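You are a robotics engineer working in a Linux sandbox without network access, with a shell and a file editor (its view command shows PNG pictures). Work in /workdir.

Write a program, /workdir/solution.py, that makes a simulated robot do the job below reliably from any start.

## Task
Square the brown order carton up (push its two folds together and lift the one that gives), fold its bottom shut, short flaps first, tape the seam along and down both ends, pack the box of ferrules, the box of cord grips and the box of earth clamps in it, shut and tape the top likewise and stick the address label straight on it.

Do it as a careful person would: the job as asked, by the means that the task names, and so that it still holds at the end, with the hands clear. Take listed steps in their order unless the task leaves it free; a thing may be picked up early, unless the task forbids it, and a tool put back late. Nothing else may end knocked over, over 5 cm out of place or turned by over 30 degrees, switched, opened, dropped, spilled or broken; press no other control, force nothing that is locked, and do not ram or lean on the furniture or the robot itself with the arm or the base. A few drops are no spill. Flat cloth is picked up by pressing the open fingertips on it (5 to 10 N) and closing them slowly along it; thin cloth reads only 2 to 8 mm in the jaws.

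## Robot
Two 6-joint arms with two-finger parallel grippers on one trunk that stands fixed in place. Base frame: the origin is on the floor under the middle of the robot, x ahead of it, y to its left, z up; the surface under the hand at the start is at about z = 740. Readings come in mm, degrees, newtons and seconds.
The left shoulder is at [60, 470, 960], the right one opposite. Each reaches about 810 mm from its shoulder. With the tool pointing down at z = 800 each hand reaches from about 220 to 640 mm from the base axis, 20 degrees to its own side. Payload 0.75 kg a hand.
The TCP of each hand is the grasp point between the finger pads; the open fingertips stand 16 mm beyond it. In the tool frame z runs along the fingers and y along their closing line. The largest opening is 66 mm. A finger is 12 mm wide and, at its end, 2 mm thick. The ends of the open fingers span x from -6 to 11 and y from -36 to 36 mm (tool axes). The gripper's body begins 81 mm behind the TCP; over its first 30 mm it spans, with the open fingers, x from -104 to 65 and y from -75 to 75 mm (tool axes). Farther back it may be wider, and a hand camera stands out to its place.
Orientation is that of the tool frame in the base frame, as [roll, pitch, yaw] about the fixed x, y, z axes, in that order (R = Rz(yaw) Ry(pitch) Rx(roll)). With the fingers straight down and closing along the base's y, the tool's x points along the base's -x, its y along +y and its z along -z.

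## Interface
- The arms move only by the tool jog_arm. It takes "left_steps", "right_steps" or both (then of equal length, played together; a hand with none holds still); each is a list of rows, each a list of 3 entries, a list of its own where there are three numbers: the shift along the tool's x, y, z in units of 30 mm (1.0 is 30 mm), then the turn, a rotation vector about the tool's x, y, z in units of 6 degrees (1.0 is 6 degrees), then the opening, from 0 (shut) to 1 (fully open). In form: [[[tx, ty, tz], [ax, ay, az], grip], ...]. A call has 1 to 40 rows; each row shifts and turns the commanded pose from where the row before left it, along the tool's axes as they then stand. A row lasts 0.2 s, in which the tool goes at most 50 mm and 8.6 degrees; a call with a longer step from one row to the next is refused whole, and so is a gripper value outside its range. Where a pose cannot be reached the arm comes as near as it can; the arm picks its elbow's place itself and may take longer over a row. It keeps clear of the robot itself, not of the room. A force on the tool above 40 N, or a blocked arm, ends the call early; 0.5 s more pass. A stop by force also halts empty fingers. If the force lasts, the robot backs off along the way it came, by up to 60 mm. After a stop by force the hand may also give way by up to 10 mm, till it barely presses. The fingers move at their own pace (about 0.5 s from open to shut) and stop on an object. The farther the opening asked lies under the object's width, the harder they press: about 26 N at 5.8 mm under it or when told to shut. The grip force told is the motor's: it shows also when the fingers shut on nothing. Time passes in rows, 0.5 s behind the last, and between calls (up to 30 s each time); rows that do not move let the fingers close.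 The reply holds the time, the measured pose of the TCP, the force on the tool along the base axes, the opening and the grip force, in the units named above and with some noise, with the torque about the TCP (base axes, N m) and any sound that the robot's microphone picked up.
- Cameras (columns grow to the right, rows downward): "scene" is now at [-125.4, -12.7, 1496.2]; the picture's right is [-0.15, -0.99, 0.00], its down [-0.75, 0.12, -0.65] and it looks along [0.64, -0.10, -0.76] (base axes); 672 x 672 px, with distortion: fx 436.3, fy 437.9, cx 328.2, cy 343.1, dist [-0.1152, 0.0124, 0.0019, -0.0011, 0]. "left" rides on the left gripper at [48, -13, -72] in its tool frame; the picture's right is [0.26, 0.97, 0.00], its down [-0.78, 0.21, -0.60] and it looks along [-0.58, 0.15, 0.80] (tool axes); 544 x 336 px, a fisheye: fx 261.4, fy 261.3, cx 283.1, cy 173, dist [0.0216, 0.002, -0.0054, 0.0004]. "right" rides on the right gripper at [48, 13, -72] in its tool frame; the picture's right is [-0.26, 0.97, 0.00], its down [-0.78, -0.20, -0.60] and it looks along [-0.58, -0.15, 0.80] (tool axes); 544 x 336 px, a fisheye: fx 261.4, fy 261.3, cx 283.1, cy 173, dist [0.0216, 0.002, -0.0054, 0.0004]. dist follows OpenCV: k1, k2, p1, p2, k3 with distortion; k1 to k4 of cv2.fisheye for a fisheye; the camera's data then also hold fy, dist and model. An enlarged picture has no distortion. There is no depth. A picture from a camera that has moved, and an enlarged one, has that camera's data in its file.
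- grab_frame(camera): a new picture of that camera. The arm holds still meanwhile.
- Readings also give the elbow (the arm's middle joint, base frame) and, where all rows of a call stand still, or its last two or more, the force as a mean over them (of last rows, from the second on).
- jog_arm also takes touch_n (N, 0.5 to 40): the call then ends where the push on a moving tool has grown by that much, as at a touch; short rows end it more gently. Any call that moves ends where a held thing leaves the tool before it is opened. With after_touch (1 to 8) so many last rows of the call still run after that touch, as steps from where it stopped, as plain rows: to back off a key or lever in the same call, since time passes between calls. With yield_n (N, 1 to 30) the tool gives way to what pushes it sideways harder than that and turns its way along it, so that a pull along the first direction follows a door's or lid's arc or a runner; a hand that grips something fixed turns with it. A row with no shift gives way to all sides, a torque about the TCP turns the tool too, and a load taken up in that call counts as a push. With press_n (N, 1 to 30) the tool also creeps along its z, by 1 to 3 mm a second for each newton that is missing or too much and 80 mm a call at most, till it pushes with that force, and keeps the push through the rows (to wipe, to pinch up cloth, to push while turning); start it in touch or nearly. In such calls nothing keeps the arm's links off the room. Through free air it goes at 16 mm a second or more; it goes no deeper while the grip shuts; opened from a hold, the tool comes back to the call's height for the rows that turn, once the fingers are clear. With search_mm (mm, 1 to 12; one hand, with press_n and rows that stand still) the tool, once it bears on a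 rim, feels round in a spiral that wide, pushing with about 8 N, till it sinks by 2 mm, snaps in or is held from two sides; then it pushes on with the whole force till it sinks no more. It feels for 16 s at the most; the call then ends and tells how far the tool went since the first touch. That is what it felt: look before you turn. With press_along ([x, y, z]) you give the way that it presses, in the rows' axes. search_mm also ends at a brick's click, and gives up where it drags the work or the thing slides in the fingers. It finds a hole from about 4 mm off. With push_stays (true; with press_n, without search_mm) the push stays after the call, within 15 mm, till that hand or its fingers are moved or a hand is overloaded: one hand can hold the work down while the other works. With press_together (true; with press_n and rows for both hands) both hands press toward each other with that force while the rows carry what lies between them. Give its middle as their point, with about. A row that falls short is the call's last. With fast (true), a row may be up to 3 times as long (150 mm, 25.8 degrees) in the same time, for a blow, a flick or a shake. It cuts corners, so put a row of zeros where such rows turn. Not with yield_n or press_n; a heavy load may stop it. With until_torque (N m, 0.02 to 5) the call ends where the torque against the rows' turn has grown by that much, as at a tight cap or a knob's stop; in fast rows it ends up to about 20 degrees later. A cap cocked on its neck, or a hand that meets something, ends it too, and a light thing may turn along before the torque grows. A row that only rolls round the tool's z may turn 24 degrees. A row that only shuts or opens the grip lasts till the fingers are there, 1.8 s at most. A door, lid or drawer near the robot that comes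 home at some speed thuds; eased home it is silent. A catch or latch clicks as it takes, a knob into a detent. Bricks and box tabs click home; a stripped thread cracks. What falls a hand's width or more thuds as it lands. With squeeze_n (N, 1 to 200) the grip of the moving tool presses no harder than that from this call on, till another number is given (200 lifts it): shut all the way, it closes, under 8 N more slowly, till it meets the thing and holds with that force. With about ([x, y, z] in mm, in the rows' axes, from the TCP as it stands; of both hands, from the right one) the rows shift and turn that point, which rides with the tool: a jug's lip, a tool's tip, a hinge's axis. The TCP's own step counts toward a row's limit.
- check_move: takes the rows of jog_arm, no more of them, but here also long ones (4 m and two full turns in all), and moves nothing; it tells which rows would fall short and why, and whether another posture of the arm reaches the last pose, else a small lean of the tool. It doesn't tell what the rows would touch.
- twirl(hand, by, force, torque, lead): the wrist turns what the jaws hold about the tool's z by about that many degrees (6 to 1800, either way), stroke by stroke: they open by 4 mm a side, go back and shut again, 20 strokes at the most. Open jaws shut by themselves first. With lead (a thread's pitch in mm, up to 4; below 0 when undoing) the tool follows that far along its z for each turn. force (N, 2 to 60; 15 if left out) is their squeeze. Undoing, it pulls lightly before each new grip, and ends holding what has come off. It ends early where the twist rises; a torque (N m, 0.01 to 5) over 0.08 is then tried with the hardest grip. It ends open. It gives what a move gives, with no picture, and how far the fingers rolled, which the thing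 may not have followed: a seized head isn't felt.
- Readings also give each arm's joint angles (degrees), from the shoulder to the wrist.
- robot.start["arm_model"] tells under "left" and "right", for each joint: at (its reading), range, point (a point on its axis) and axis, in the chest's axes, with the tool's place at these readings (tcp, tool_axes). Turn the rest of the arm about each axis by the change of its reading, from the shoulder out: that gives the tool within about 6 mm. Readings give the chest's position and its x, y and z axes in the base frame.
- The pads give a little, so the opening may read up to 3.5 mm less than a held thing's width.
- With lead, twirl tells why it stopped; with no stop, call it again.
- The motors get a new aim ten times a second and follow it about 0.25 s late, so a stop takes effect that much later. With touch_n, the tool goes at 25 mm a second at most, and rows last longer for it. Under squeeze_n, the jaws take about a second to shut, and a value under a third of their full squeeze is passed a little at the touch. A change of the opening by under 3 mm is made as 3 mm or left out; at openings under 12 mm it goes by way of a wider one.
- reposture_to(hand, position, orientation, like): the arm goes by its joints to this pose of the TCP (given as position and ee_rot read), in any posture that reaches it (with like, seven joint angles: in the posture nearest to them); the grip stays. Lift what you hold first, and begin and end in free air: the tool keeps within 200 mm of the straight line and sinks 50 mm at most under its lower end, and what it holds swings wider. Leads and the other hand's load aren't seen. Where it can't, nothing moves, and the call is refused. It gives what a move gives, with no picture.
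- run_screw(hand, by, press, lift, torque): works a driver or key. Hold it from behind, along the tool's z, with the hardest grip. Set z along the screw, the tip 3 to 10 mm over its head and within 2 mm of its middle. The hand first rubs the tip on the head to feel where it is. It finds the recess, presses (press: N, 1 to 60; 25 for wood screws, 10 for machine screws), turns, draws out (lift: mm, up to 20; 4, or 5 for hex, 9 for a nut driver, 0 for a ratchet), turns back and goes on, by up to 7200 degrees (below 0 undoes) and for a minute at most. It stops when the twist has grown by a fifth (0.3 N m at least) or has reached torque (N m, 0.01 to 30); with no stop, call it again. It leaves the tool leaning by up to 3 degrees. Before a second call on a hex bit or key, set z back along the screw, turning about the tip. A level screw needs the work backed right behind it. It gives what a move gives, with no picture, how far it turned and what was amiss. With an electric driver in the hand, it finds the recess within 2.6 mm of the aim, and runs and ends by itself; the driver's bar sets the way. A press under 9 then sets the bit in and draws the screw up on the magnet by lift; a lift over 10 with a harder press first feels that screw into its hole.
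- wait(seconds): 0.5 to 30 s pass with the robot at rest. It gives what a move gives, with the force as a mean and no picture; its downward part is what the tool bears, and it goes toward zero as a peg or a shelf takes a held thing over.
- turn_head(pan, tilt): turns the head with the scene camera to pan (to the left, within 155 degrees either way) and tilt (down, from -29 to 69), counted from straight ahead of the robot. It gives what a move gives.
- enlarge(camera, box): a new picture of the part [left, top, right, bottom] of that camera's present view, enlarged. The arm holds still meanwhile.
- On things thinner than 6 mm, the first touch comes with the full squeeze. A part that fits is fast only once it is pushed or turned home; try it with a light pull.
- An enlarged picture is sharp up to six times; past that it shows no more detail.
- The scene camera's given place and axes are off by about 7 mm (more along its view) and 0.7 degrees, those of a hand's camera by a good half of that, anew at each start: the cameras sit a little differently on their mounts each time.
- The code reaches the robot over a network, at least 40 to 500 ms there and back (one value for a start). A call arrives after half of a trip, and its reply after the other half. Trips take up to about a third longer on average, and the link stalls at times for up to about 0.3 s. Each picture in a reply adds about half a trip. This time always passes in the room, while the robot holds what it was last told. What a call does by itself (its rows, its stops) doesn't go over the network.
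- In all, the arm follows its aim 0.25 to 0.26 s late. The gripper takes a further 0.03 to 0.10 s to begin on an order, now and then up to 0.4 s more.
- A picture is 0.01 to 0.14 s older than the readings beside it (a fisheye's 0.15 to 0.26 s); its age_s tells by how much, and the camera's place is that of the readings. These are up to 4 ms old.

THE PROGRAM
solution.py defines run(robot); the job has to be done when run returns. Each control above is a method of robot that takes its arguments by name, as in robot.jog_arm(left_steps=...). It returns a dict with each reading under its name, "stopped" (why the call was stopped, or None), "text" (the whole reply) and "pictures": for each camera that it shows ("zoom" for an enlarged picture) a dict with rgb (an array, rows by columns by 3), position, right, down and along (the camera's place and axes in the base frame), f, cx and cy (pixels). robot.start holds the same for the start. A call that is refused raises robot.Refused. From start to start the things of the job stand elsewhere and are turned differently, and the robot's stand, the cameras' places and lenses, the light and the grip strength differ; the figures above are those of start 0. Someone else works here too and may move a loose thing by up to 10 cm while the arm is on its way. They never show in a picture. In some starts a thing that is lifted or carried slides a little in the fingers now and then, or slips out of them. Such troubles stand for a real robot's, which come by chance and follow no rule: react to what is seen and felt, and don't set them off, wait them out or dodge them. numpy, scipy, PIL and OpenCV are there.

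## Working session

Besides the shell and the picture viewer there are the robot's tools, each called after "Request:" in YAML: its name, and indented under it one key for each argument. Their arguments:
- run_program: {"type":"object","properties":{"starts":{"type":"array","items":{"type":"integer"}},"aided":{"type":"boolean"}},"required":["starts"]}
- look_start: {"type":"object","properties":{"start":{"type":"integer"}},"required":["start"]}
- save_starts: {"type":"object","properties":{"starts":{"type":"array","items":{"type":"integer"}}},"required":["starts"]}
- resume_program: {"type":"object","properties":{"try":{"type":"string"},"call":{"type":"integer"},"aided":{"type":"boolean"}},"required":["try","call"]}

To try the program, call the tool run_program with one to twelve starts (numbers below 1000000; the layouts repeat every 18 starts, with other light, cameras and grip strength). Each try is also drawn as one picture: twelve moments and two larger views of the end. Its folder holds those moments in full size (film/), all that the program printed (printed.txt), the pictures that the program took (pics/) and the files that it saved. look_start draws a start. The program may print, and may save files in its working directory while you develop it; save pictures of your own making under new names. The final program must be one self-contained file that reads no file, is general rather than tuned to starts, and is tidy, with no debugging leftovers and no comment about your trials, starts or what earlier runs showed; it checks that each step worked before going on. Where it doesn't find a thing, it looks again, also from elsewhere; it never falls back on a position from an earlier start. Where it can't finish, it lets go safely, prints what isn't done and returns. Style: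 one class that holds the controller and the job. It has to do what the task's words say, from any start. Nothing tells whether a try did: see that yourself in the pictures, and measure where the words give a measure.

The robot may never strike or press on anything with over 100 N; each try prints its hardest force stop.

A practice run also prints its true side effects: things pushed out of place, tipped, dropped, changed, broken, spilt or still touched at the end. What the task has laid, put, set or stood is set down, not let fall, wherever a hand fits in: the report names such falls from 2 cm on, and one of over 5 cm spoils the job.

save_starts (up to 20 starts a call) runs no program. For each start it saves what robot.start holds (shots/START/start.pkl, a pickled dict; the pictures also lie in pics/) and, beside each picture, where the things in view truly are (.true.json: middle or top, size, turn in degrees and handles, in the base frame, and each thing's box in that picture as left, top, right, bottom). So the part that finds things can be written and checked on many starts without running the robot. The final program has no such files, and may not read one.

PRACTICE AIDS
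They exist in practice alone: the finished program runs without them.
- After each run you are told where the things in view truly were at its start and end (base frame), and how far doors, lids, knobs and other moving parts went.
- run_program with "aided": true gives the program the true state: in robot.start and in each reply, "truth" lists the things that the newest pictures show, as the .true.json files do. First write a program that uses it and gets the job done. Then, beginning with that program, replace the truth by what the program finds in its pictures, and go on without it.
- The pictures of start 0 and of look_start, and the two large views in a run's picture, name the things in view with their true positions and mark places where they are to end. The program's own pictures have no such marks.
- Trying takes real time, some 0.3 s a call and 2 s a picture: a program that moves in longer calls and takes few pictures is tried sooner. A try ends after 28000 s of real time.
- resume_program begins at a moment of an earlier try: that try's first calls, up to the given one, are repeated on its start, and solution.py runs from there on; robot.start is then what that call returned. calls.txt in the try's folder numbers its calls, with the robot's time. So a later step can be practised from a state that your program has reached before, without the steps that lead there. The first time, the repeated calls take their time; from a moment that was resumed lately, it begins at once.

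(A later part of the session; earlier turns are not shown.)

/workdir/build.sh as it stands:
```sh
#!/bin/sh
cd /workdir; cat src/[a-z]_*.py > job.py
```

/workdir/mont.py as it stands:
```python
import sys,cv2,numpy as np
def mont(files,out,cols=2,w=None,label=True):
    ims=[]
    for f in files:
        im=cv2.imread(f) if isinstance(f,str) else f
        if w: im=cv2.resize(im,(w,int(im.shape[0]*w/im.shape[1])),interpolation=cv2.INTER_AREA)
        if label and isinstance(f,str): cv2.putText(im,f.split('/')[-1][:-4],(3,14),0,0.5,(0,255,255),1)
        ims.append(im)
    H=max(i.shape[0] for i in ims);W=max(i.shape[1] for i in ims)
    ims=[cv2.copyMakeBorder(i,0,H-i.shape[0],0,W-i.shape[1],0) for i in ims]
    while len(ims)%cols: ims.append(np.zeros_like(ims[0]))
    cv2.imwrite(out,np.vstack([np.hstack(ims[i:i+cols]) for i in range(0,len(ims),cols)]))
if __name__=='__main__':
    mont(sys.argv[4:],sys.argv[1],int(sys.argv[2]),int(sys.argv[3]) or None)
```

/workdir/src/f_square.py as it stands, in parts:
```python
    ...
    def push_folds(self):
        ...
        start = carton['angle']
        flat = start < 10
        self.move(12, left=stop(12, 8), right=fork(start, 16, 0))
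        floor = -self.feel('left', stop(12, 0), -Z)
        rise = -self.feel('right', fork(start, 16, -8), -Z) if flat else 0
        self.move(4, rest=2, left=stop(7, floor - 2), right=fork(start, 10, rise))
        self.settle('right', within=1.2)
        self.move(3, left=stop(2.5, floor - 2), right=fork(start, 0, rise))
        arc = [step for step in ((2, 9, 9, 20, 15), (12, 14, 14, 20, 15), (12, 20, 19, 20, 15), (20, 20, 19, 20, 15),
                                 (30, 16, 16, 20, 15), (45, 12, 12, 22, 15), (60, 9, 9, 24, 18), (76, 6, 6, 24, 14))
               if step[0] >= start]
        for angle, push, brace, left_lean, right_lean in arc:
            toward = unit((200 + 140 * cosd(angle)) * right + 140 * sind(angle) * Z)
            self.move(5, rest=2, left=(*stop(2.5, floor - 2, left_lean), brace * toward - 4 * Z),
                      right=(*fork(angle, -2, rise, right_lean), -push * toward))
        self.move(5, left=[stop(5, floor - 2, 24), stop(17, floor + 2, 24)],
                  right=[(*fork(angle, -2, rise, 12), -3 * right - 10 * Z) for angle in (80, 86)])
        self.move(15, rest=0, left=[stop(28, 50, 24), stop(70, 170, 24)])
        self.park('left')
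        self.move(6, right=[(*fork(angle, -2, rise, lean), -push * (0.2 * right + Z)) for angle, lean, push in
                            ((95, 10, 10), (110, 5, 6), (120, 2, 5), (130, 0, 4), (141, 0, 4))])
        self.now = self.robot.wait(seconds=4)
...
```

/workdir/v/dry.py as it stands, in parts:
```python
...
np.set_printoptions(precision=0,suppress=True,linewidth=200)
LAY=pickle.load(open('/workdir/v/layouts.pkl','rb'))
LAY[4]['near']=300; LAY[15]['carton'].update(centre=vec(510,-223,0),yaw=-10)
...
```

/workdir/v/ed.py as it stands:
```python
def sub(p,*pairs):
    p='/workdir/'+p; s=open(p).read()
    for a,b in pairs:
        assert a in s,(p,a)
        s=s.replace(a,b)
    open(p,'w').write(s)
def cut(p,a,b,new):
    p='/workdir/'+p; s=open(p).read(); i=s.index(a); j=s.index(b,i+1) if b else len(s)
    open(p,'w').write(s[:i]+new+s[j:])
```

```bash
cd /workdir; for s in 22 3 13; do grep "push_fol:10[23]\|FAIL\| ! " runs/100_start$s/log.txt | sed 's/  */ /g; s/ F\[[^]]*\]//g; s/ w[0-9]*//g; s/push_fol://' | cut -c1-120 | grep "L \[.* R \[\|FAIL\|!" | sed -n 2,13p; echo; done; grep -v push_fol runs/100_start13/log.txt | tail -12 | cut -c1-130
```

```text
 #83 1025 L [387.6 -93.5 739.1] m[1.5 1.4 0.9] R [ 388.2 -423.9 756.3] m[-1.7 -1.2 0.1]
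 #87 1027 L [388.9 -97.2 739.5] m[2.8 2.2 1.3] R [ 388.3 -412.8 755.3] m[-1.5 -0.1 -0.9]
 #88 1033 L [ 391.1 -100.2 739.2] m[ 5. -0.8 1. ] R [ 386.6 -412.5 754.4] m[-3.2 -1.8 -1.8]
 #89 1033 L [ 391.8 -101.6 740.5] m[ 5.6 -2.3 2.2] R [ 389.7 -411. 780.3] m[ 0. -3.2 -0.1]
 #90 1033 L [ 393.9 -102.8 742.2] m[ 7.8 -3.4 4. ] R [ 389. -410.7 780.4] m[-0.7 -3. -0. ]
 #91 1033 L [ 396.5 -104.3 745.4] m[10.4 -4.9 7.2] R [ 389.3 -407.6 799.3] m[-0.3 -5.2 0.1]
 #92 1033 L [ 395.8 -103.5 744.5] m[ 9.7 -4.2 6.2] R [ 391. -396.4 821.6] m[ 1.5 -4.4 0.2]
 #93 1033 L [ 394.5 -102.1 740. ] m[ 8.3 -2.7 1.8] R [ 391.5 -371.2 852.6] m[ 2.2 -1.4 2.3]
 #94 1033 L [ 394.2 -101.1 739.6] m[ 8. -1.7 1.4] R [ 391.2 -339.2 877.4] m[2.3 2.1 3.1]
 #95 1033 L [ 390.8 -100.5 739.8] m[ 4.6 -1.1 1.7] R [ 390. -301.6 888.1] m[1.5 2.9 1.5]
 #96 1035 L [384.2 -86.5 741.7] m[-1.8 -1.6 -0.5] R [ 389.2 -284.8 888.2] m[ 1. -4.6 -1.1]

 #83 1025 L [325.3 4.1 742.4] m[2.5 1.1 2. ] R [ 327.6 -326.7 757.3] m[-0.5 -1.9 -0.6]
 #87 1027 L [324.5 0.1 742.2] m[1.6 1.6 1.9] R [ 329.5 -316.4 756.7] m[ 1.5 -1.6 -1.2]
 #88 1033 L [327.1 -0.9 742.3] m[4.2 0.5 2. ] R [ 330.5 -315.3 757.3] m[ 2.5 -2.5 -0.5]
 #89 1033 L [335.3 -3.6 746.5] m[12.5 -2.1 6.2] R [ 335.6 -313.9 782.9] m[ 7.6 -4.1 0.8]
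 #90 1033 L [343.1 -3.4 749.7] m[20.3 -1.9 9.4] R [ 336.2 -313.3 784.3] m[ 8.3 -3.4 2.3]
 #91 1033 L [345.1 -5.4 752. ] m[22.2 -3.9 11.7] R [ 338.1 -308.2 804.5] m[10.3 -3.7 3.7]
 #92 1033 L [345.1 -4.8 751.6] m[22.3 -3.3 11.3] R [ 338. -297.8 826. ] m[10.4 -3.7 3.1]
 #93 1033 L [340.5 -4.5 747. ] m[17.7 -3. 6.8] R [ 337.5 -272.2 858.2] m[10.2 -0.3 6.2]
 #94 1033 L [335.6 -5.1 748. ] m[12.7 -3.5 7.8] R [ 333. -240.9 881.2] m[6.2 2.5 5.4]
 #95 1033 L [327.2 -4.4 742.2] m[ 4.3 -2.9 2. ] R [ 329.2 -203. 891.2] m[2.9 3.7 3. ]
 #96 1035 L [323.2 11.2 746.3] m[ 0.5 -1.7 2.1] R [ 328.3 -186.3 890.2] m[ 2.4 -4. -0.7]

 #97 1025 L [ 340.5 -137.2 741.7] m[-1.8 -0.2 0.9] R [ 306.8 -462.9 754.7] m[-1.9 0.2 -0.3]
 #99 1027 L [ 341. -141.2 742.6] m[-0.8 0.3 1.8] R [ 309.3 -453.7 754.4] m[-0.5 -0.5 -0.7]
 #100 1033 L [ 342.3 -142.3 742.5] m[ 0.4 -0.9 1.7] R [ 307.1 -452.6 754.5] m[-2.8 -1.4 -0.5]
 #101 1033 L [ 347.6 -144.1 746.4] m[ 5.8 -2.7 5.6] R [ 308.5 -450.9 779. ] m[-1.7 -2.7 -0.2]
 #102 1033 L [ 352.3 -144.7 749.8] m[10.4 -3.2 9. ] R [ 308.8 -450.8 779.9] m[-1.4 -2.6 0.7]
 #103 1033 L [ 355.3 -146.2 752.8] m[13.4 -4.7 12.1] R [ 308.8 -447.2 798.2] m[-2. -4.4 0.2]
 #104 1033 L [ 355.8 -145.5 751.8] m[13.9 -4.1 11.1] R [ 311. -436.7 820.8] m[-0.9 -4.1 0.7]
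 #105 1033 L [ 351. -142.8 743.7] m[ 9.2 -1.3 2.9] R [ 317. -411.2 852.6] m[ 2.9 -0.7 3.5]
 #106 1033 L [ 349.2 -142.7 742.5] m[ 7.3 -1.2 1.8] R [ 319.6 -381.7 875.8] m[2.6 0.5 2.7]
 #107 1033 L [ 348.8 -141.9 742.7] m[ 7. -0.5 1.9] R [ 323.2 -347.1 886.1] m[ 2.5 -1.6 0.7]
 #108 1035 L [ 346.8 -125.3 743.6] m[ 3.4 1.7 -1.2] R [ 323.4 -328.5 887.1] m[ 0.2 -7.2 -1. ]

   #69 tube [ 363.5 -309.3] yaw -21.3 ang 2 [0 0 0 0] q0.36 f0.85 | err [-2.4 -3. ] -0.3 z742 tilt 0 th 2.0 
   #72 tube [ 326.1 -316.9] yaw -6.9 ang 2 [0 0 0 0] q0.28 f0.84 | err [-1.3 -3.5] 0.1 z742 tilt 0 th 2.0 
   #73 tube [ 326.1 -316.9] yaw -6.9 ang 2 [0 0 0 0] q0.28 f0.84 | err [-1.3 -3.5] 0.1 z742 tilt 0 th 2.0 
   #75 tube [ 326.1 -316.9] yaw -6.9 ang 2 [0 0 0 0] q0.27 f0.84 | err [-1.3 -3.5] 0.1 z742 tilt 0 th 2.0 
   #79 tube [ 325.8 -316.2] yaw -6.1 ang 2 [0 0 0 0] q0.27 f0.84 | err [-0.9 -3.6] -0.1 z742 tilt 0 th 2.0 
   #80 tube [ 325.8 -316.2] yaw -6.1 ang 2 [0 0 0 0] q0.26 f0.84 | err [-0.9 -3.6] -0.1 z742 tilt 0 th 2.0 
   #82 tube [ 325.8 -316.2] yaw -5.9 ang 2 [0 0 0 0] q0.26 f0.84 | err [-0.9 -3.6] 0.1 z742 tilt 0 th 2.0 
   #86 tube [ 323.8 -315.4] yaw -5.9 ang 2 [0 0 0 0] q0.27 f0.85 | err [-0.9 -2.9] 0.1 z742 tilt 0 th 2.0 
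   #87 tube [ 324.1 -315.4] yaw -5.8 ang 2 [0 0 0 0] q0.27 f0.84 | err [-0.6 -2.9] 0.2 z742 tilt 0 th 2.0 
   #89 tube [ 323.8 -315.8] yaw -5.8 ang 2 [0 0 0 0] q0.29 f0.85 | err [-0.9 -3.2] 0.2 z742 tilt 0 th 2.0 
   #115 tube [ 330.1 -245.2] yaw -6.6 ang 89 [0 0 0 0] q0.33 f0.66 | err [-1.  -3.1] -0.6 z742 tilt 0 th 90.7 
== squaring the carton up done: call 116 t=275
```

```bash
cd /workdir; python3 - <<'E'
import sys; sys.path.insert(0,'/workdir/v')
from ed import *
sub('src/f_square.py',("""((2, 9, 9, 20, 15), (12, 14, 14, 20, 15), (12, 20, 19, 20, 15), (20, 20, 19, 20, 15),
                                 (30, 16, 16, 20, 15), (45, 12, 12, 22, 15), (60, 9, 9, 24, 18), (76, 6, 6, 24, 14))""",
"""((2, 9, 8, 20, 15), (12, 14, 13, 20, 15), (12, 20, 17, 20, 15), (20, 20, 17, 20, 15),
                                 (30, 16, 14, 20, 15), (45, 12, 10, 22, 15), (60, 9, 8, 24, 18), (76, 6, 6, 24, 14))"""),
("brace * toward - 4 * Z)","brace * (toward - 0.35 * Z) - 2 * Z)"))
E
./build.sh; python3 -c "import job"; sed -n 1,60p v/dry.py | cut -c1-220; cat v/dryall.sh
```

```text
import sys; sys.path.insert(0,'/workdir')
from job import *
import pickle, traceback, copy, time
np.set_printoptions(precision=0,suppress=True,linewidth=200)
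LAY=pickle.load(open('/workdir/v/layouts.pkl','rb'))
LAY[4]['near']=300; LAY[15]['carton'].update(centre=vec(510,-223,0),yaw=-10)
import os; V=os.environ.get('V')
class R:
    class Refused(Exception): pass
    start={h+'_joint angles':np.insert(PARK,2,0) for h in SIDE}
    def wait(s,seconds): return s.start
class Dry(Packer):
    def __init__(s,n):
        super().__init__(R()); L=copy.deepcopy(LAY[n]); s.L=L; s.adrift=set()
        for k in('gun','tray','label','near','far','carton'): setattr(s,k,L[k])
        del s.obstacles['unknown']; s.obstacles.update(L['obstacles'])
        if not any('leaflet' in k for k in s.obstacles) or n==17:
            s.far=max(s.carton['centre'][0]+190,600)
            for back in (0,30,60,90): s.obstacles[f'leaflet {back}']=(vec(s.far+back+60,s.tray['centre'][1]-200,800+2.3*back),0,60,212)
        s.mark_obstacles(); s.note_carton(s.carton); s.overview={'position':vec(-125,-12,1496)}; s.rows=0; s.low={}; s.w={}
        if len(L['boxes'])<3: L['boxes']={k:dict(centre=level(s.tray['centre']+e*92*heading(s.tray['yaw']),744+BOXES[k][2]),yaw=s.tray['yaw']+90) for k,e in zip(BOXES,(-1,0,1))}
        for k in BOXES: s.note_box(k,L['boxes'][k])
    def joints(s,h): return s.goal[h][0] if hasattr(s,'goal') else PARK
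    def width(s,h): return s.w.get(h,22)
    def play(s,paths,**o):
        s.rows+=max(map(len,paths.values()))+3
        for h,p in paths.items():
            last=s.goal[h][0]
            for q,w,f in p:
                tip,ax,J,_=arm_chain(h,q); P=np.vstack([hand_hull(h,round(w)),s.carried[h]])@ax.T+tip
                for name,(top,yaw,a,b) in s.obstacles.items():
                    if name=='carton' or name==getattr(s,'taking',0): continue
                    l=(P-top)@spin(Z*yaw); g=np.c_[abs(l[:,:2])-(a,b),l[:,2]]; d=(np.linalg.norm(np.maximum(g,0),axis=1)+np.minimum(g.max(1),0)).min()
                    if d<6 and not(name=='tray' and (d>3 or s.holding[h])):
                        k=h[0]+':'+name[:4]; s.low[k]=min(s.low.get(k,99),round(d))
                        if V and d<1: i=(np.linalg.norm(np.maximum(g,0),axis=1)+np.minimum(g.max(1),0)).argmin(); print('        hit',k,round(d),(P[i]-tip)@ax,P[i])
                if abs(q-last).max()>26: s.low[h[0]+':jump']=max(s.low.get(h[0]+':jump',0),round(abs(q-last).max()))
                if q[2]<20: s.low[h[0]+':q3']=round(min(s.low.get(h[0]+':q3',99),q[2]))
                last=q
            s.goal[h]=p[-1]
            if V: print('   ',traceback.extract_stack()[-3].name,traceback.extract_stack()[-3].lineno,h[0],len(p),forward(h,last)[0],last)
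        return True
    def settle(s,*h,**k): pass
    def anchor(s,h): pass
    def feel(s,h,p,w): s.move(**{h:p}); return 0
    def look(s,*a): pass
    def locate(s,*states,loose=None,reach=0,swing=0,**e): return s.note_carton({**s.carton,**e,**(states[0] if states else {})})
    def see_gun(s): s.w['right']=22; return s.gun
    def see_label(s):
        if norm(s.goal['left'][0]-PARK)>1:
            e=s.overview['position']; P=s.body('left',*s.goal['left'][:2]); P=on_height(e,P-e,815); L=(P-s.label['centre'])@spin(Z*s.label['yaw'])
            s.low['hide']=round(np.max(abs(L[:,:2])-(50,32),axis=1).min())
        return s.label
    def take_label(s,spot): r=super().take_label(spot); s.low['turn']=r; s.low['tilt']=round(np.degrees(np.arcsin(-s.holding['left'][2][2,2]))); s.got=1; return r
    def see_over_lid(s,up): return hasattr(s,'got') and dict(centre=s.lid()[0]+33*s.lid()[2],yaw=s.carton['yaw'])
    def see_hold(s):
        s.show_gun()
    def see_tape(s,r): s.n=getattr(s,'n',0)+1; return s.n%3!=1
    def see_flap(s,f,a,b): s.park('right'); s.note_carton(s.carton); return s.carton['flaps'][f]
    def see_box(s,n): s.w={h:BOXES[n][1] for h in SIDE}; return s.note_box(n,s.boxes.get(n) or s.L['boxes'][n])
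cd /workdir; ./build.sh; cd v; (python3 dry.py 0 1 2 3 4 5 6 7 8 > d1.txt 2>&1 & python3 dry.py 9 10 11 12 13 14 15 16 17 > d2.txt 2>&1; wait); cat d1.txt d2.txt | sed 's/hand cannot reach/!/g; s/the //g' | cut -c1-330
```

```bash
cd /workdir; ./lg 097_start24 "== turning it over" 40 130 | grep -v take_box | head -24; for s in 18 19 21 23 29 30 8 33; do echo $s; grep "^   in \|== packing\|== turning it over" -A1 runs/097_start$s/log.txt | grep "^   in \|upright" | sed 's/  */ /g; s/ang.*//; s/array//' | tr '\n' ' '; echo; done
```

```text
== turning it over done: call 334 t=759
 #335 upright [ 332. -177.3] yaw -1.4 ang 92 [0 0 0 0] q0.42 f0.80 | err [ 6.9 140.6] -0.4 th 87.8 fB90
 #336 ferrules q0.81 [529.7 101. ] (array([ 5.7, -4. ]), -1)
 #337 ferrules q0.81 [529.7 101. ] (array([ 5.7, -4. ]), -1)
 #339 ferrules q0.70 [529.7 101. ] (array([ 5.7, -4. ]), 0)
 #351 ferrules q0.59 [423. -41.] (array([ 1., -3.]), -1)
 #353 ferrules q0.14 [423. -41.5] (array([ 1. , -3.5]), -1)
 #354 ferrules q0.27 [385.2 205. ] (array([-36.8, 243. ]), -48)
 #355 ferrules q0.52 [554. -76.] (array([132., -38.]), -63)
 #357 ferrules q0.60 [423. -41.] (array([ 1., -3.]), -1)
 #366 put_in:1588 R [ 301.3 -156.4 982.1] m[-0.8 -1.8 -2.9] w49 F[-5 -4 -1]
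 #367 put_in:1589 R [ 302.2 -154. 984. ] m[ 0.1 0.6 -1. ] w49 F[-5 -3 -1]
 #368 put_in:1595 R [ 303.1 -151.1 925.7] m[0.8 0.5 0.7] w49 F[0 1 2]
 #369 put_in:1595 R [ 297.9 -147.4 869.9] m[-0.6 0.1 -0.1] w49 F[-2 -1 0]
 #370 put_in:1595 R [ 294.6 -146.6 837.2] m[-2. 0.9 -0.8] w49 F[0 1 2]
 #371 put_in:1595 R [ 294.9 -147.4 806.6] m[0.2 0. 0.6] w49 F[1 0 2]
 #372 put_in:1595 R [ 293.3 -147.7 804. ] m[ 0.5 -0.4 0. ] w49 F[1 0 2]
 #373 put_in:1595 R [ 293.2 -147.5 804.2] m[ 0.5 -0.1 0.2] w49 F[1 0 1]
 #374 put_in:1595 R [ 291.5 -140.1 789.7] m[-1.2 7.3 6.7] w49 F[ 0 5 10]
 #375 put_in:1599 R [ 291.6 -139.2 790.1] m[-1.1 8.1 7.1] w58 F[2 2 0]
 #376 put_in:1602 R [ 300.1 -153.5 987.3] m[-0.5 1.1 2.3] w58 F[ 2 1 -2]
 in right 48.6 (array([-53.7, 29. , 28. ]), -93.0, 0)
== packing the ferrules done: call 379 t=855
18
 #363 upright [ 331.9 -251.4] yaw -1.0   in right 48.6 (([-38. , 9.7, 29. ]), -88.0, 0)  #389 upright [ 331.8 -261.5] yaw -1.9   in right 53.3 (([-9.2, 14.2, 28. ]), -90.0, 4)  #413 upright [ 329. -270.9] yaw -3.1   in right 47.6 (([47.6, 8.5, 27. ]), -92.0, 0)  #440 upright [ 326.2 -277.9] yaw -3.6  
19
 #330 upright [ 340. -100.5] yaw 0.9   in left 48.3 (([-41.8, -3.1, 28. ]), -89.0, 0)  #372 upright [342.4 -39.6] yaw 0.6   in left 53.2 (([-11.5, -12.3, 28. ]), -89.0, 4)  #396 upright [341.6 -38.9] yaw 0.6   in left 47.5 (([45.4, -0.6, 27. ]), -88.0, 0)  #424 upright [340.6 -37.9] yaw 1.3  
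21
 #430 upright [ 328.9 -146.3] yaw -2.5   in left 48.3 (([-37.9, -8.3, 28. ]), -92.0, 0)  #468 upright [331.1 -38.4] yaw -2.4   in left 53.0 (([-10.7, -11. , 28. ]), -92.0, 4)  #490 upright [327.6 -35.3] yaw -2.4   in left 47.6 (([48.5, -2.7, 27. ]), -90.0, 0)  #513 upright [326.1 -31.2] yaw -2.6  
23
 #361 upright [327.8 -85.9] yaw 0.4   in left 48.8 (([-49.3, -7.2, 28. ]), 90.0, 0)  #404 upright [328.2 -32. ] yaw -0.8   in left 53.4 (([-16.1, -12.2, 28. ]), 88.0, 4)  #428 upright [326.8 -22.5] yaw 1.2   in left 47.6 (([43.1, -9.4, 27. ]), 92.0, 0)  #451 upright [325.2 -18.1] yaw 2.9  
29
 #342 upright [333.4 -60.7] yaw 1.2   in left 48.3 (([-44.3, 2.7, 28. ]), 92.0, 0)  #368 upright [332.6 -56.8] yaw -0.2   in left 53.0 (([-12.6, -3.2, 28. ]), -87.0, 4)  #392 upright [329.9 -53. ] yaw 0.7   in left 47.6 (([45.1, -0.6, 27. ]), 93.0, 0)  #418 upright [331. -51.6] yaw 1.3  
30
 #351 upright [ 342.8 -206.6] yaw 2.4   in right 48.5 (([-45.3, 10.5, 28. ]), -85.0, 0)  #375 upright [ 343.5 -213.8] yaw 1.2   in right 53.1 (([-16.2, 13.2, 28. ]), -87.0, 5)  #401 upright [ 340.9 -225.5] yaw -2.1   in right 47.6 (([41. , 2.9, 27. ]), 90.0, 0)  #447 upright [ 338.1 -235.1] yaw -3.8  
8
 #340 upright [335.1 -99.8] yaw -2.1   in left 48.4 (([-45.1, -1. , 28. ]), 92.0, 0)  #380 upright [336.4 -36.5] yaw -0.8   in left 53.0 (([-12.3, -7.7, 28. ]), -90.0, 4)  #402 upright [334.1 -33. ] yaw -0.8   in left 47.5 (([43.8, 2.6, 27. ]), -88.0, 0)  #429 upright [332.2 -29.5] yaw -0.6  
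33
 #344 upright [ 331.8 -217.2] yaw -1.5   in right 48.8 (([-39. , 9.2, 28. ]), 91.0, 0)  #373 upright [ 332.2 -222.8] yaw -2.2  
```

```bash
cd /workdir; cat > v/show.py <<'E'
import sys,glob,subprocess
run=sys.argv[1]
calls=[l.split() for l in open(f'/workdir/runs/{run}/calls.txt') if l[0].isdigit()]
en=[int(c[0]) for c in calls if c[3]=='enlarge']; z=sorted(glob.glob(f'/workdir/runs/{run}/pics/*_zoom.png'),key=lambda f:int(f.split('/')[-1].split('_')[0]))
en=en[-len(z):]
fs=[z[max(i for i,c in enumerate(en) if c<=int(a))] for a in sys.argv[2:]]
subprocess.run(['python3','/workdir/mont.py','/workdir/v/m.png',str(min(4,len(fs))),'440',*fs])
E
python3 v/show.py 097_start24 335 351 353 354 355 357 378 381; ./lg 097_start24 "== turning it over" 60 130 | grep take_box | sed -n 9,30p
```

```text
 #356 take_box:1563 R [ 300.5 -469.8 1054.6] m[-0.6 0.2 -0.8] w66 F[5 0 3]
 #358 take_box:1563 R [407.5 -28.5 825.9] m[-2.1 1.8 -2.1] w66 F[0 2 3]
 #359 take_box:1563 R [409.1 -32. 826.8] m[-0.5 -1.7 -1.3] w66 F[ 4 10 -4]
 #360 take_box:1563 R [409.7 -30.7 827.5] m[ 0.1 -0.4 -0.5] w66 F[ 1 2 -4]
 #361 take_box:1565 R [430.5 -46. 793.6] m[ 1.7 -0.3 2.1] w66 F[0 2 2]
 #362 take_box:1566 R [428.4 -45.9 791.4] m[-0.4 -0.3 -0.1] w66 F[ -6 -11 2]
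 #363 take_box:1567 R [439.3 -54.7 769.5] m[-0.9 0. -0.5] w66 F[1 2 2]
 #364 take_box:1568 R [440.1 -55. 769.6] m[-0.1 -0.3 -0.4] w49 F[3 5 4]
 #365 take_box:1577 R [439.6 -54.9 838.7] m[-0.6 -0.2 -1.3] w49 F[ 1 1 -6]
 #384 take_box:1563 R [433.8 64.3 825.6] m[-3.4 0.3 -1. ] w66 F[-7 -8 3]
 #386 take_box:1563 R [438.1 63.1 826.6] m[ 0.9 -0.9 -0.1] w66 F[-8 -8 1]
 #387 take_box:1565 R [438.2 90.6 793.4] m[ 1. -1.7 0.5] w66 F[-8 -9 3]
 #388 take_box:1566 R [438. 91.6 792.8] m[ 0.8 -0.8 -0.1] w66 F[-7 -9 3]
 #389 take_box:1567 R [438.9 108.5 772.3] m[ 1.6 -0.5 -0.7] w66 F[ -9 -10 4]
 #390 take_box:1568 R [439.7 108.5 772.7] m[ 2.4 -0.5 -0.3] w53 F[-6 -7 3]
 #391 take_box:1577 R [438.1 108.3 839.6] m[ 0.9 -0.8 -3.4] w53 F[ 4 3 -6]
```

View /workdir/v/m.png

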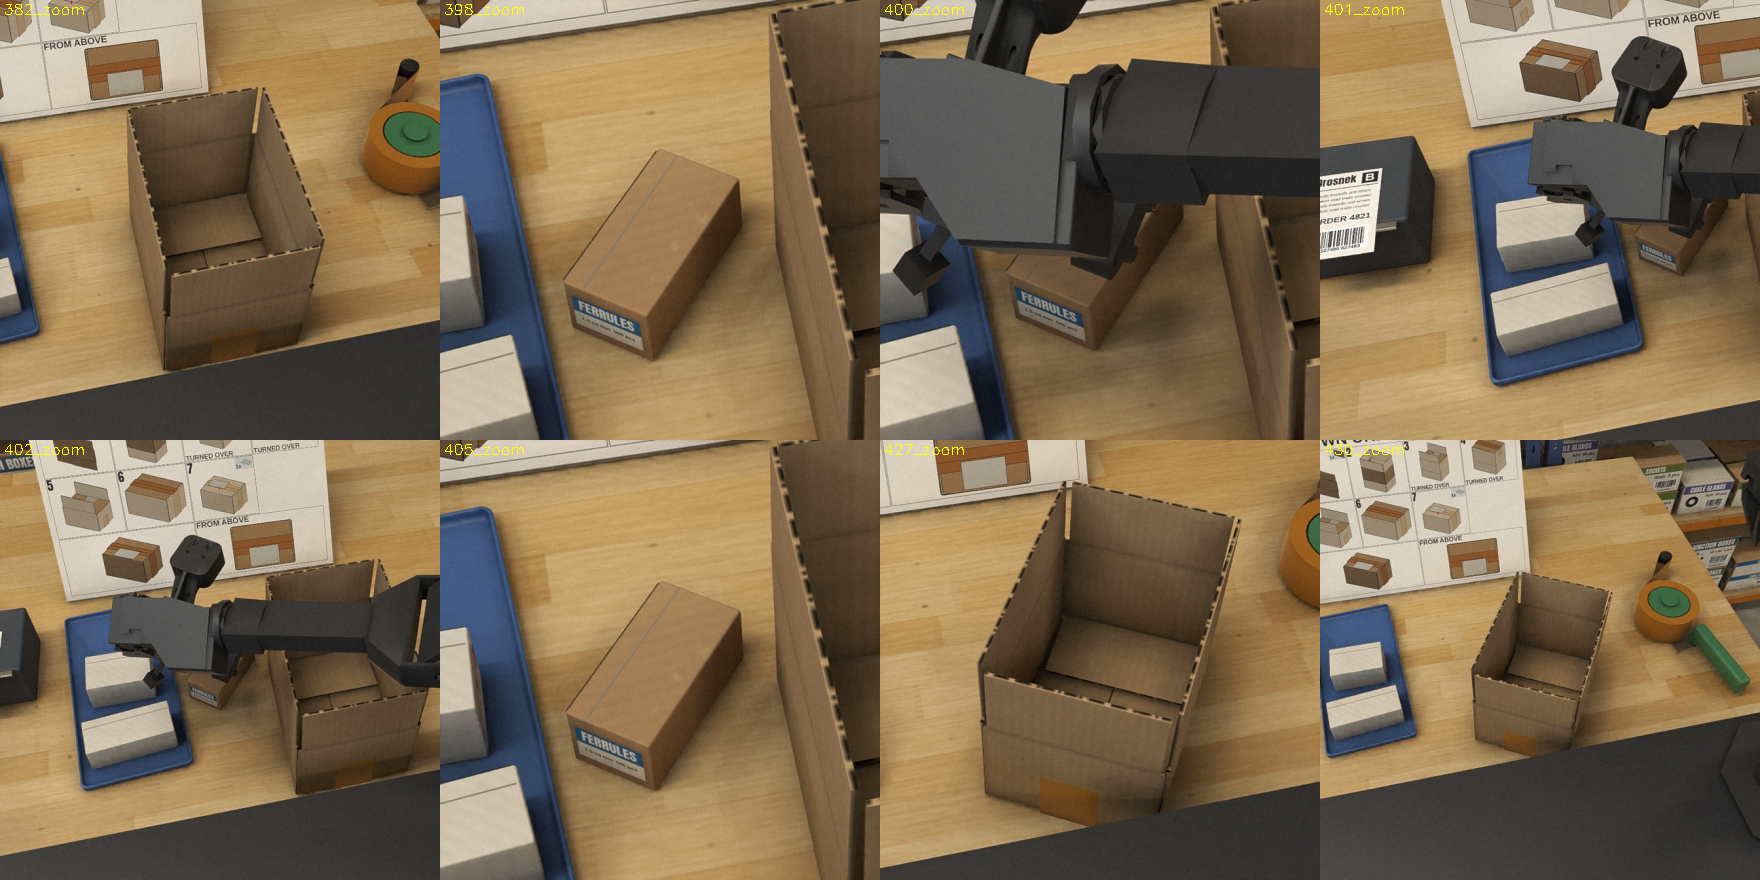

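```bash
cd /workdir; ./lg 097_start30 "== folding its bottom" 32 150 | grep -v "roll \["; sed -n 205,222p runs/097_start30/calls.txt | tr '\n' ';'; python3 v/show.py 097_start30 172 174 208 222 266 268 311 535
```

```text
== folding its bottom done: call 169 t=395
 #170 legs [ 372.6 -149.6] yaw -12.2 ang 88 [90 51 90 55] q0.45 f0.67 | err [ 1.6 -1.6] -1.2 th 87.3 bB51 fB52 lB96 rB94
 tape False
 #171 legs [ 372.2 -149.2] yaw -12.4 ang 88 [90 51 90 55] q0.45 f0.66 | err [ 1.2 -1.2] -1.4 th 87.3 bB51 fB52 lB96 rB94
 #184 hold [-39.5 -17. -14. ] 39.8 w 21.9 0.7239102283487645 true tip [-39.2 -18.5 -13.6] lean 39.6 roller err [-1.3 -0.6 0.8]
 #185 legs [ 372.2 -149.6] yaw -12.4 ang 88 [90 51 90 55] q0.46 f0.66 | err [ 1.2 -1.6] -1.4 th 87.3 bB51 fB52 lB96 rB94
 #186 hold_fla:1206 L [ 404.5 -190.9 996. ] m[-0.4 -3.7 0.5] w0 F[-7 10 0]
 #187 hold_fla:1207 L [ 406.7 -180.4 941.2] m[-0.2 -2.2 -4.3] w0 F[ 5 -5 5]
 #188 hold_fla:1208 L [ 406.8 -167. 926.1] m[-2.2 2. -2.4] w0 F[ 4 -6 22]
 #189 legs [ 373.1 -142.6] yaw -10.9 ang 86 [90 90 90 88] q0.45 f0.71 | err [ 2.2 -0.6] 0.1 th 87.2 bB90 fB89 fT5 lB96 rB96
 #209 hold [-39. -17. -14.5] 39.0 w 21.9 0.7406031607667186 true tip [-39.2 -18.1 -14.2] lean 38.8 roller err [-3.7 -0.1 0.5]
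 #210 legs [ 372.8 -145.2] yaw -12.2 ang 87 [90 90 90 90] q0.48 f0.75 | err [ 1.8 -1.2] -1.2 th 87.2 bB91 fB90 fT3 lB96 rB106
 tape True
 ! #214 heard: thud
 #223 legs [ 372.8 -145.4] yaw -12.2 ang 87 [90 90 90 90] q0.50 f0.73 | err [ 1.8 -1.4] -1.2 th 87.2 bB91 fB90 lB96 rB102
 tape True
== taping one end of its bottom done: call 224 t=524
 #225 legs [ 372.8 -145.9] yaw -12.5 ang 87 [90 90 90 90] q0.50 f0.73 | err [ 1.8 -1.9] -1.5 th 87.2 bB91 fB90 lB96 rB102
 #226 legs [ 372.8 -145.4] yaw -12.2 ang 87 [90 90 90 90] q0.50 f0.73 | err [ 1.8 -1.4] -1.2 th 87.2 bB91 fB90 lB96 rB102
 #230 legs [ 372.8 -145.4] yaw -12.3 ang 87 [90 90 90 90] q0.43 f0.68 | err [ 1.8 -1.4] -1.3 th 87.2 bB91 fB90 lB96 rB102
 #242 legs [ 359.6 -165.1] yaw -10.8 ang 88 [90 90 90 90] q0.38 f0.63 | err [ 1.5 -1.8] -0.8 th 87.2 bB91 fB90 lB96 rB100
 #245 legs [ 359.6 -165.5] yaw -10.8 ang 87 [90 90 90 90] q0.32 f0.61 | err [ 1.5 -2.2] -0.8 th 87.2 bB91 fB90 lB96 rB100
205 477.0 s jog_arm;206 480.4 s jog_arm;207 481.4 s reposture_to;208 489.3 s jog_arm;209 489.5 s enlarge;210 489.9 s enlarge;211 492.9 s jog_arm;212 497.9 s jog_arm;213 498.9 s reposture_to;214 506.3 s jog_arm;215 507.4 s jog_arm;216 508.6 s jog_arm;217 510.7 s jog_arm;218 512.1 s jog_arm;219 514.5 s jog_arm;220 516.2 s jog_arm;221 517.2 s reposture_to;222 521.6 s jog_arm;
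```

View /workdir/v/m.png

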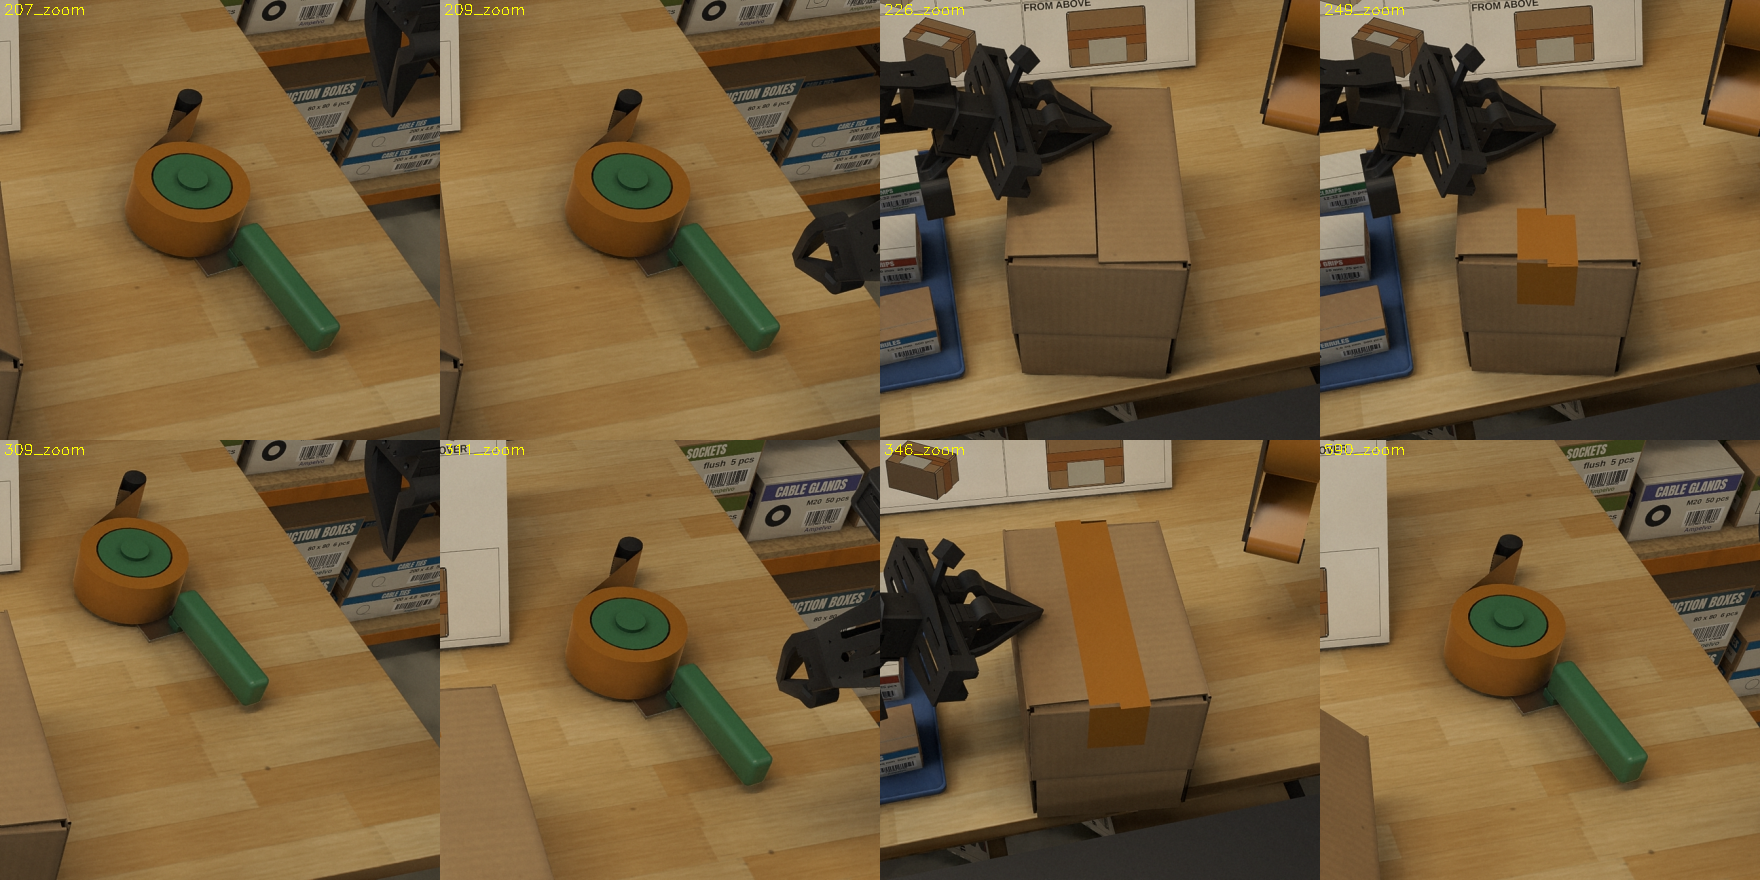

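```bash
cd /workdir; cat > solution.py <<'E'
import sys; sys.path.insert(0,'/workdir')
import numpy as np, cv2
def run(robot):
    s=robot.start; print(s['text'][:900])
    r=robot.enlarge(camera='scene',box=[330,150,672,450]); cv2.imwrite('a.png',r['pictures']['zoom']['rgb'][...,::-1])
    t=r['truth']; print([x for x in (t['things'] if isinstance(t,dict) else t) if 'gun' in x['name']])
E
```

```text
(no output)
```

Request:
resume_program:
  try: "097_start30"
  call: 214
  aided: true

```text
start 30: the program ran to its end; ended at 507 s after 1 calls; force stops 0; side effects: oc gun is still touched; picture: runs/101_start30/film.png
truly, at the start (base frame, mm): brown order carton middle [454.0, -141.0, 742.0], turned -79.0 degrees; box of ferrules middle [346.0, 65.0, 765.0], turned -87.0 degrees; brown order carton inside top [405.0, -150.0, 813.0], turned -79.0 degrees; box of cord grips middle [438.0, 64.0, 766.0], turned -94.0 degrees; box of earth clamps middle [530.0, 64.0, 764.0], turned -88.0 degrees; address label middle [511.0, 224.0, 815.0], turned -59.0 degrees; order tray middle [438.0, 64.0, 745.0], turned -90.0 degrees; brown order carton back bottom flap middle [390.0, -295.0, 751.0], turned to 0.0 degrees (shut 90.0, open 0.0); label feeder middle [540.0, 242.0, 777.0], turned -59.0 degrees; brown order carton front bottom flap middle [364.0, -157.0, 742.0], turned to 0.0 degrees (shut 90.0, open 0.0); brown order carton left bottom flap middle [363.0, -127.0, 748.0], turned to 0.0 degrees (shut 90.0, open 0.0); brown order carton back wall middle [480.0, -278.0, 751.0], turned to 178.0 degrees (shut 90.0, open 0.0); brown order carton left wall middle [449.0, -111.0, 748.0], turned to 2.0 degrees (shut 90.0, open 0.0); brown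 order carton back top flap middle [569.0, -261.0, 751.0], turned to 0.0 degrees (shut 90.0, open 0.0); brown order carton left top flap middle [534.0, -95.0, 748.0], turned to 0.0 degrees (shut 90.0, open 0.0); brown order carton front top flap middle [544.0, -124.0, 742.0], turned to 0.0 degrees (shut 90.0, open 0.0)
truly, at the end (base frame, mm): brown order carton middle [388.0, -74.0, 866.0], turned 169.0 degrees; box of ferrules middle [346.0, 65.0, 765.0], turned -87.0 degrees; brown order carton inside top [374.0, -144.0, 916.0], turned 169.0 degrees; box of cord grips middle [438.0, 64.0, 766.0], turned -94.0 degrees; box of earth clamps middle [530.0, 64.0, 764.0], turned -88.0 degrees; address label middle [511.0, 224.0, 815.0], turned -59.0 degrees; green tape gun middle [581.0, -466.0, 795.0], turned 5.0 degrees; brown order carton back wall middle [353.0, -213.0, 866.0], turned to 92.8 degrees (shut 90.0, open 0.0); brown order carton back top flap middle [354.0, -212.0, 775.0], turned to 1.4 degrees (shut 90.0, open 0.0); brown order carton left wall middle [471.0, -164.0, 866.0], turned to 87.2 degrees (shut 90.0, open 0.0); brown order carton back bottom flap middle [360.0, -178.0, 922.0], turned to 90.7 degrees (shut 90.0, open 0.0); brown order carton left top flap middle [471.0, -164.0, 779.0], turned to 0.0 degrees (shut 90.0, open 0.0); brown order carton left bottom flap middle [436.0, -155.0, 914.0], turned to 96.1 degrees (shut 90.0, open 0.0); brown order carton right bottom flap middle [305.0, -132.0, 911.0], turned to 102.0 degrees (shut 90.0, open 0.0); brown order carton front bottom flap middle [381.0, -109.0, 922.0], turned to 90.2 degrees (shut 90.0, open 0.0); brown order carton right wall middle [271.0, -123.0, 866.0], turned to 87.2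 degrees (shut 90.0, open 0.0)
truly, parts that move: brown order carton back bottom flap turns from 90 (shut) to 0 (open) degrees: 0 at the start, -10.9 to 90.9 on the way, 90.7 at the end; brown order carton front bottom flap turns from 90 (shut) to 0 (open) degrees: 0 at the start, 0 to 90.5 on the way, 90.2 at the end; brown order carton left bottom flap turns from 90 (shut) to 0 (open) degrees: 0 at the start, 0 to 162.7 on the way, 96.1 at the end; brown order carton back wall turns from 90 (shut) to 0 (open) degrees: 178 at the start, 45 to 178 on the way, 92.8 at the end; brown order carton left wall turns from 90 (shut) to 0 (open) degrees: 2 at the start, 2 to 135 on the way, 87.2 at the end; brown order carton back top flap turns from 90 (shut) to 0 (open) degrees: 0 at the start, -0.3 to 4.1 on the way, 1.4 at the end; brown order carton left top flap turns from 90 (shut) to 0 (open) degrees: 0 at the start, 0 to 0 on the way, 0 at the end; brown order carton front top flap turns from 90 (shut) to 0 (open) degrees: 0 at the start, 0 to 5.4 on the way, 1.8 at the end
clock: 506.3
left_position: [292.3, 464.9, 1070.7]
left_ee_rot: [-177.2, -3.2, -179.6]
left_contact_force: [3.9, 0.0, 0.7]
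left_moment: [-0.04, -0.13, 0.01]
left_grip_width: 66.0
left_gripper_force: 0.1
left_joint angles: [-1.1, -21.9, 0.0, 110.1, 2.8, 95.1, -0.6]
left_elbow: [2.9, 469.0, 1261.1]
right_position: [433.2, -479.5, 841.6]
right_ee_rot: [-178.4, 40.3, -166.4]
right_contact_force: [-0.4, 0.3, 0.6]
right_moment: [-0.39, -0.26, -0.41]
right_grip_width: 21.9
right_gripper_force: 33.3
right_joint angles: [-8.0, 6.7, 0.0, 142.3, -58.3, -14.5, 40.7]
right_elbow: [152.9, -483.1, 1250.9]
right joints allow a turn about the tool's z of: [130.0, -210.0]
chest position: [-0.1, 0.0, 960.0]
chest axes: [[1.0, 0.0, 0.0], [0.0, 1.0, 0.0], [0.0, 0.0, 1.0]]
head pan, tilt: [-11.7, 50.1]
heard: thud
[{'name': 'green tape gun', 'centre': [582.0, -466.0, 795.0], 'size': [307.0, 125.0, 58.0], 'yaw': 5.0, 'tilt': 10, 'foot_top_z': [739.0, 851.0], 'handles': [[491.0, -492.0, 811.0]]}]
```

```bash
cd /workdir; cat > v/putback.py <<'E'
import re,sys,glob
for d in sorted(glob.glob('runs/097_start*')+glob.glob('runs/092_start8')):
    try: calls={int(l.split()[0]):(float(l.split()[1]),l.split()[3]) for l in open(d+'/calls.txt') if l[0].isdigit()}
    except Exception as e: continue
    L=open(d+'/log.txt').read().split('\n'); out=[]
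    for i,l in enumerate(L):
        if l.strip()=='tape True' and 'hold' in L[i-2]:
            c=int(re.search(r'#(\d+)',L[i-1]).group(1))
            out.append(' '.join(f"{calls[k][1][0]}{calls[k][0]-calls[k-1][0]:.1f}" for k in range(c+3,c+6) if k in calls))
    print(d[5:],' | '.join(out))
E
python3 v/putback.py
```

```text
092_start8 
097_start18 j7.5 j0.9 j2.0 | r0.8 j7.4 j1.0 | r0.8 j7.7 j1.0 | j7.6 j1.0 j1.9
097_start19 r0.9 j7.2 j1.1 | r1.0 j6.4 j1.1 | r0.9 j6.1 j1.0 | r0.9 j6.9 j1.1
097_start21 r1.0 j6.1 j1.2 | r1.0 j7.5 j1.3 | r1.0 j6.1 j1.2
097_start22 
097_start23 r1.0 j6.8 j1.5 | r0.9 j7.1 j1.0 | r0.9 j7.1 j1.1 | r0.9 j7.1 j1.3
097_start24 r0.9 j6.9 j1.0 | r0.9 j7.2 j1.0
097_start28 j6.5 j1.1 j3.0 | j7.1 j1.1 j2.6
097_start29 r1.0 j5.3 j1.0 | r0.9 j5.7 j1.1 | r0.9 j5.7 j1.0 | r0.9 j5.4 j1.0
097_start30 r1.0 j7.4 j1.1 | j5.8 j1.2 j1.2 | j6.5 j1.1 j1.2 | j5.2 j1.1 j1.1
097_start31 
097_start33 r1.1 j7.8 j1.2 | j9.0 j1.6 j1.1
097_start8 r0.8 j5.3 j1.1 | r0.9 j6.8 j1.0
```

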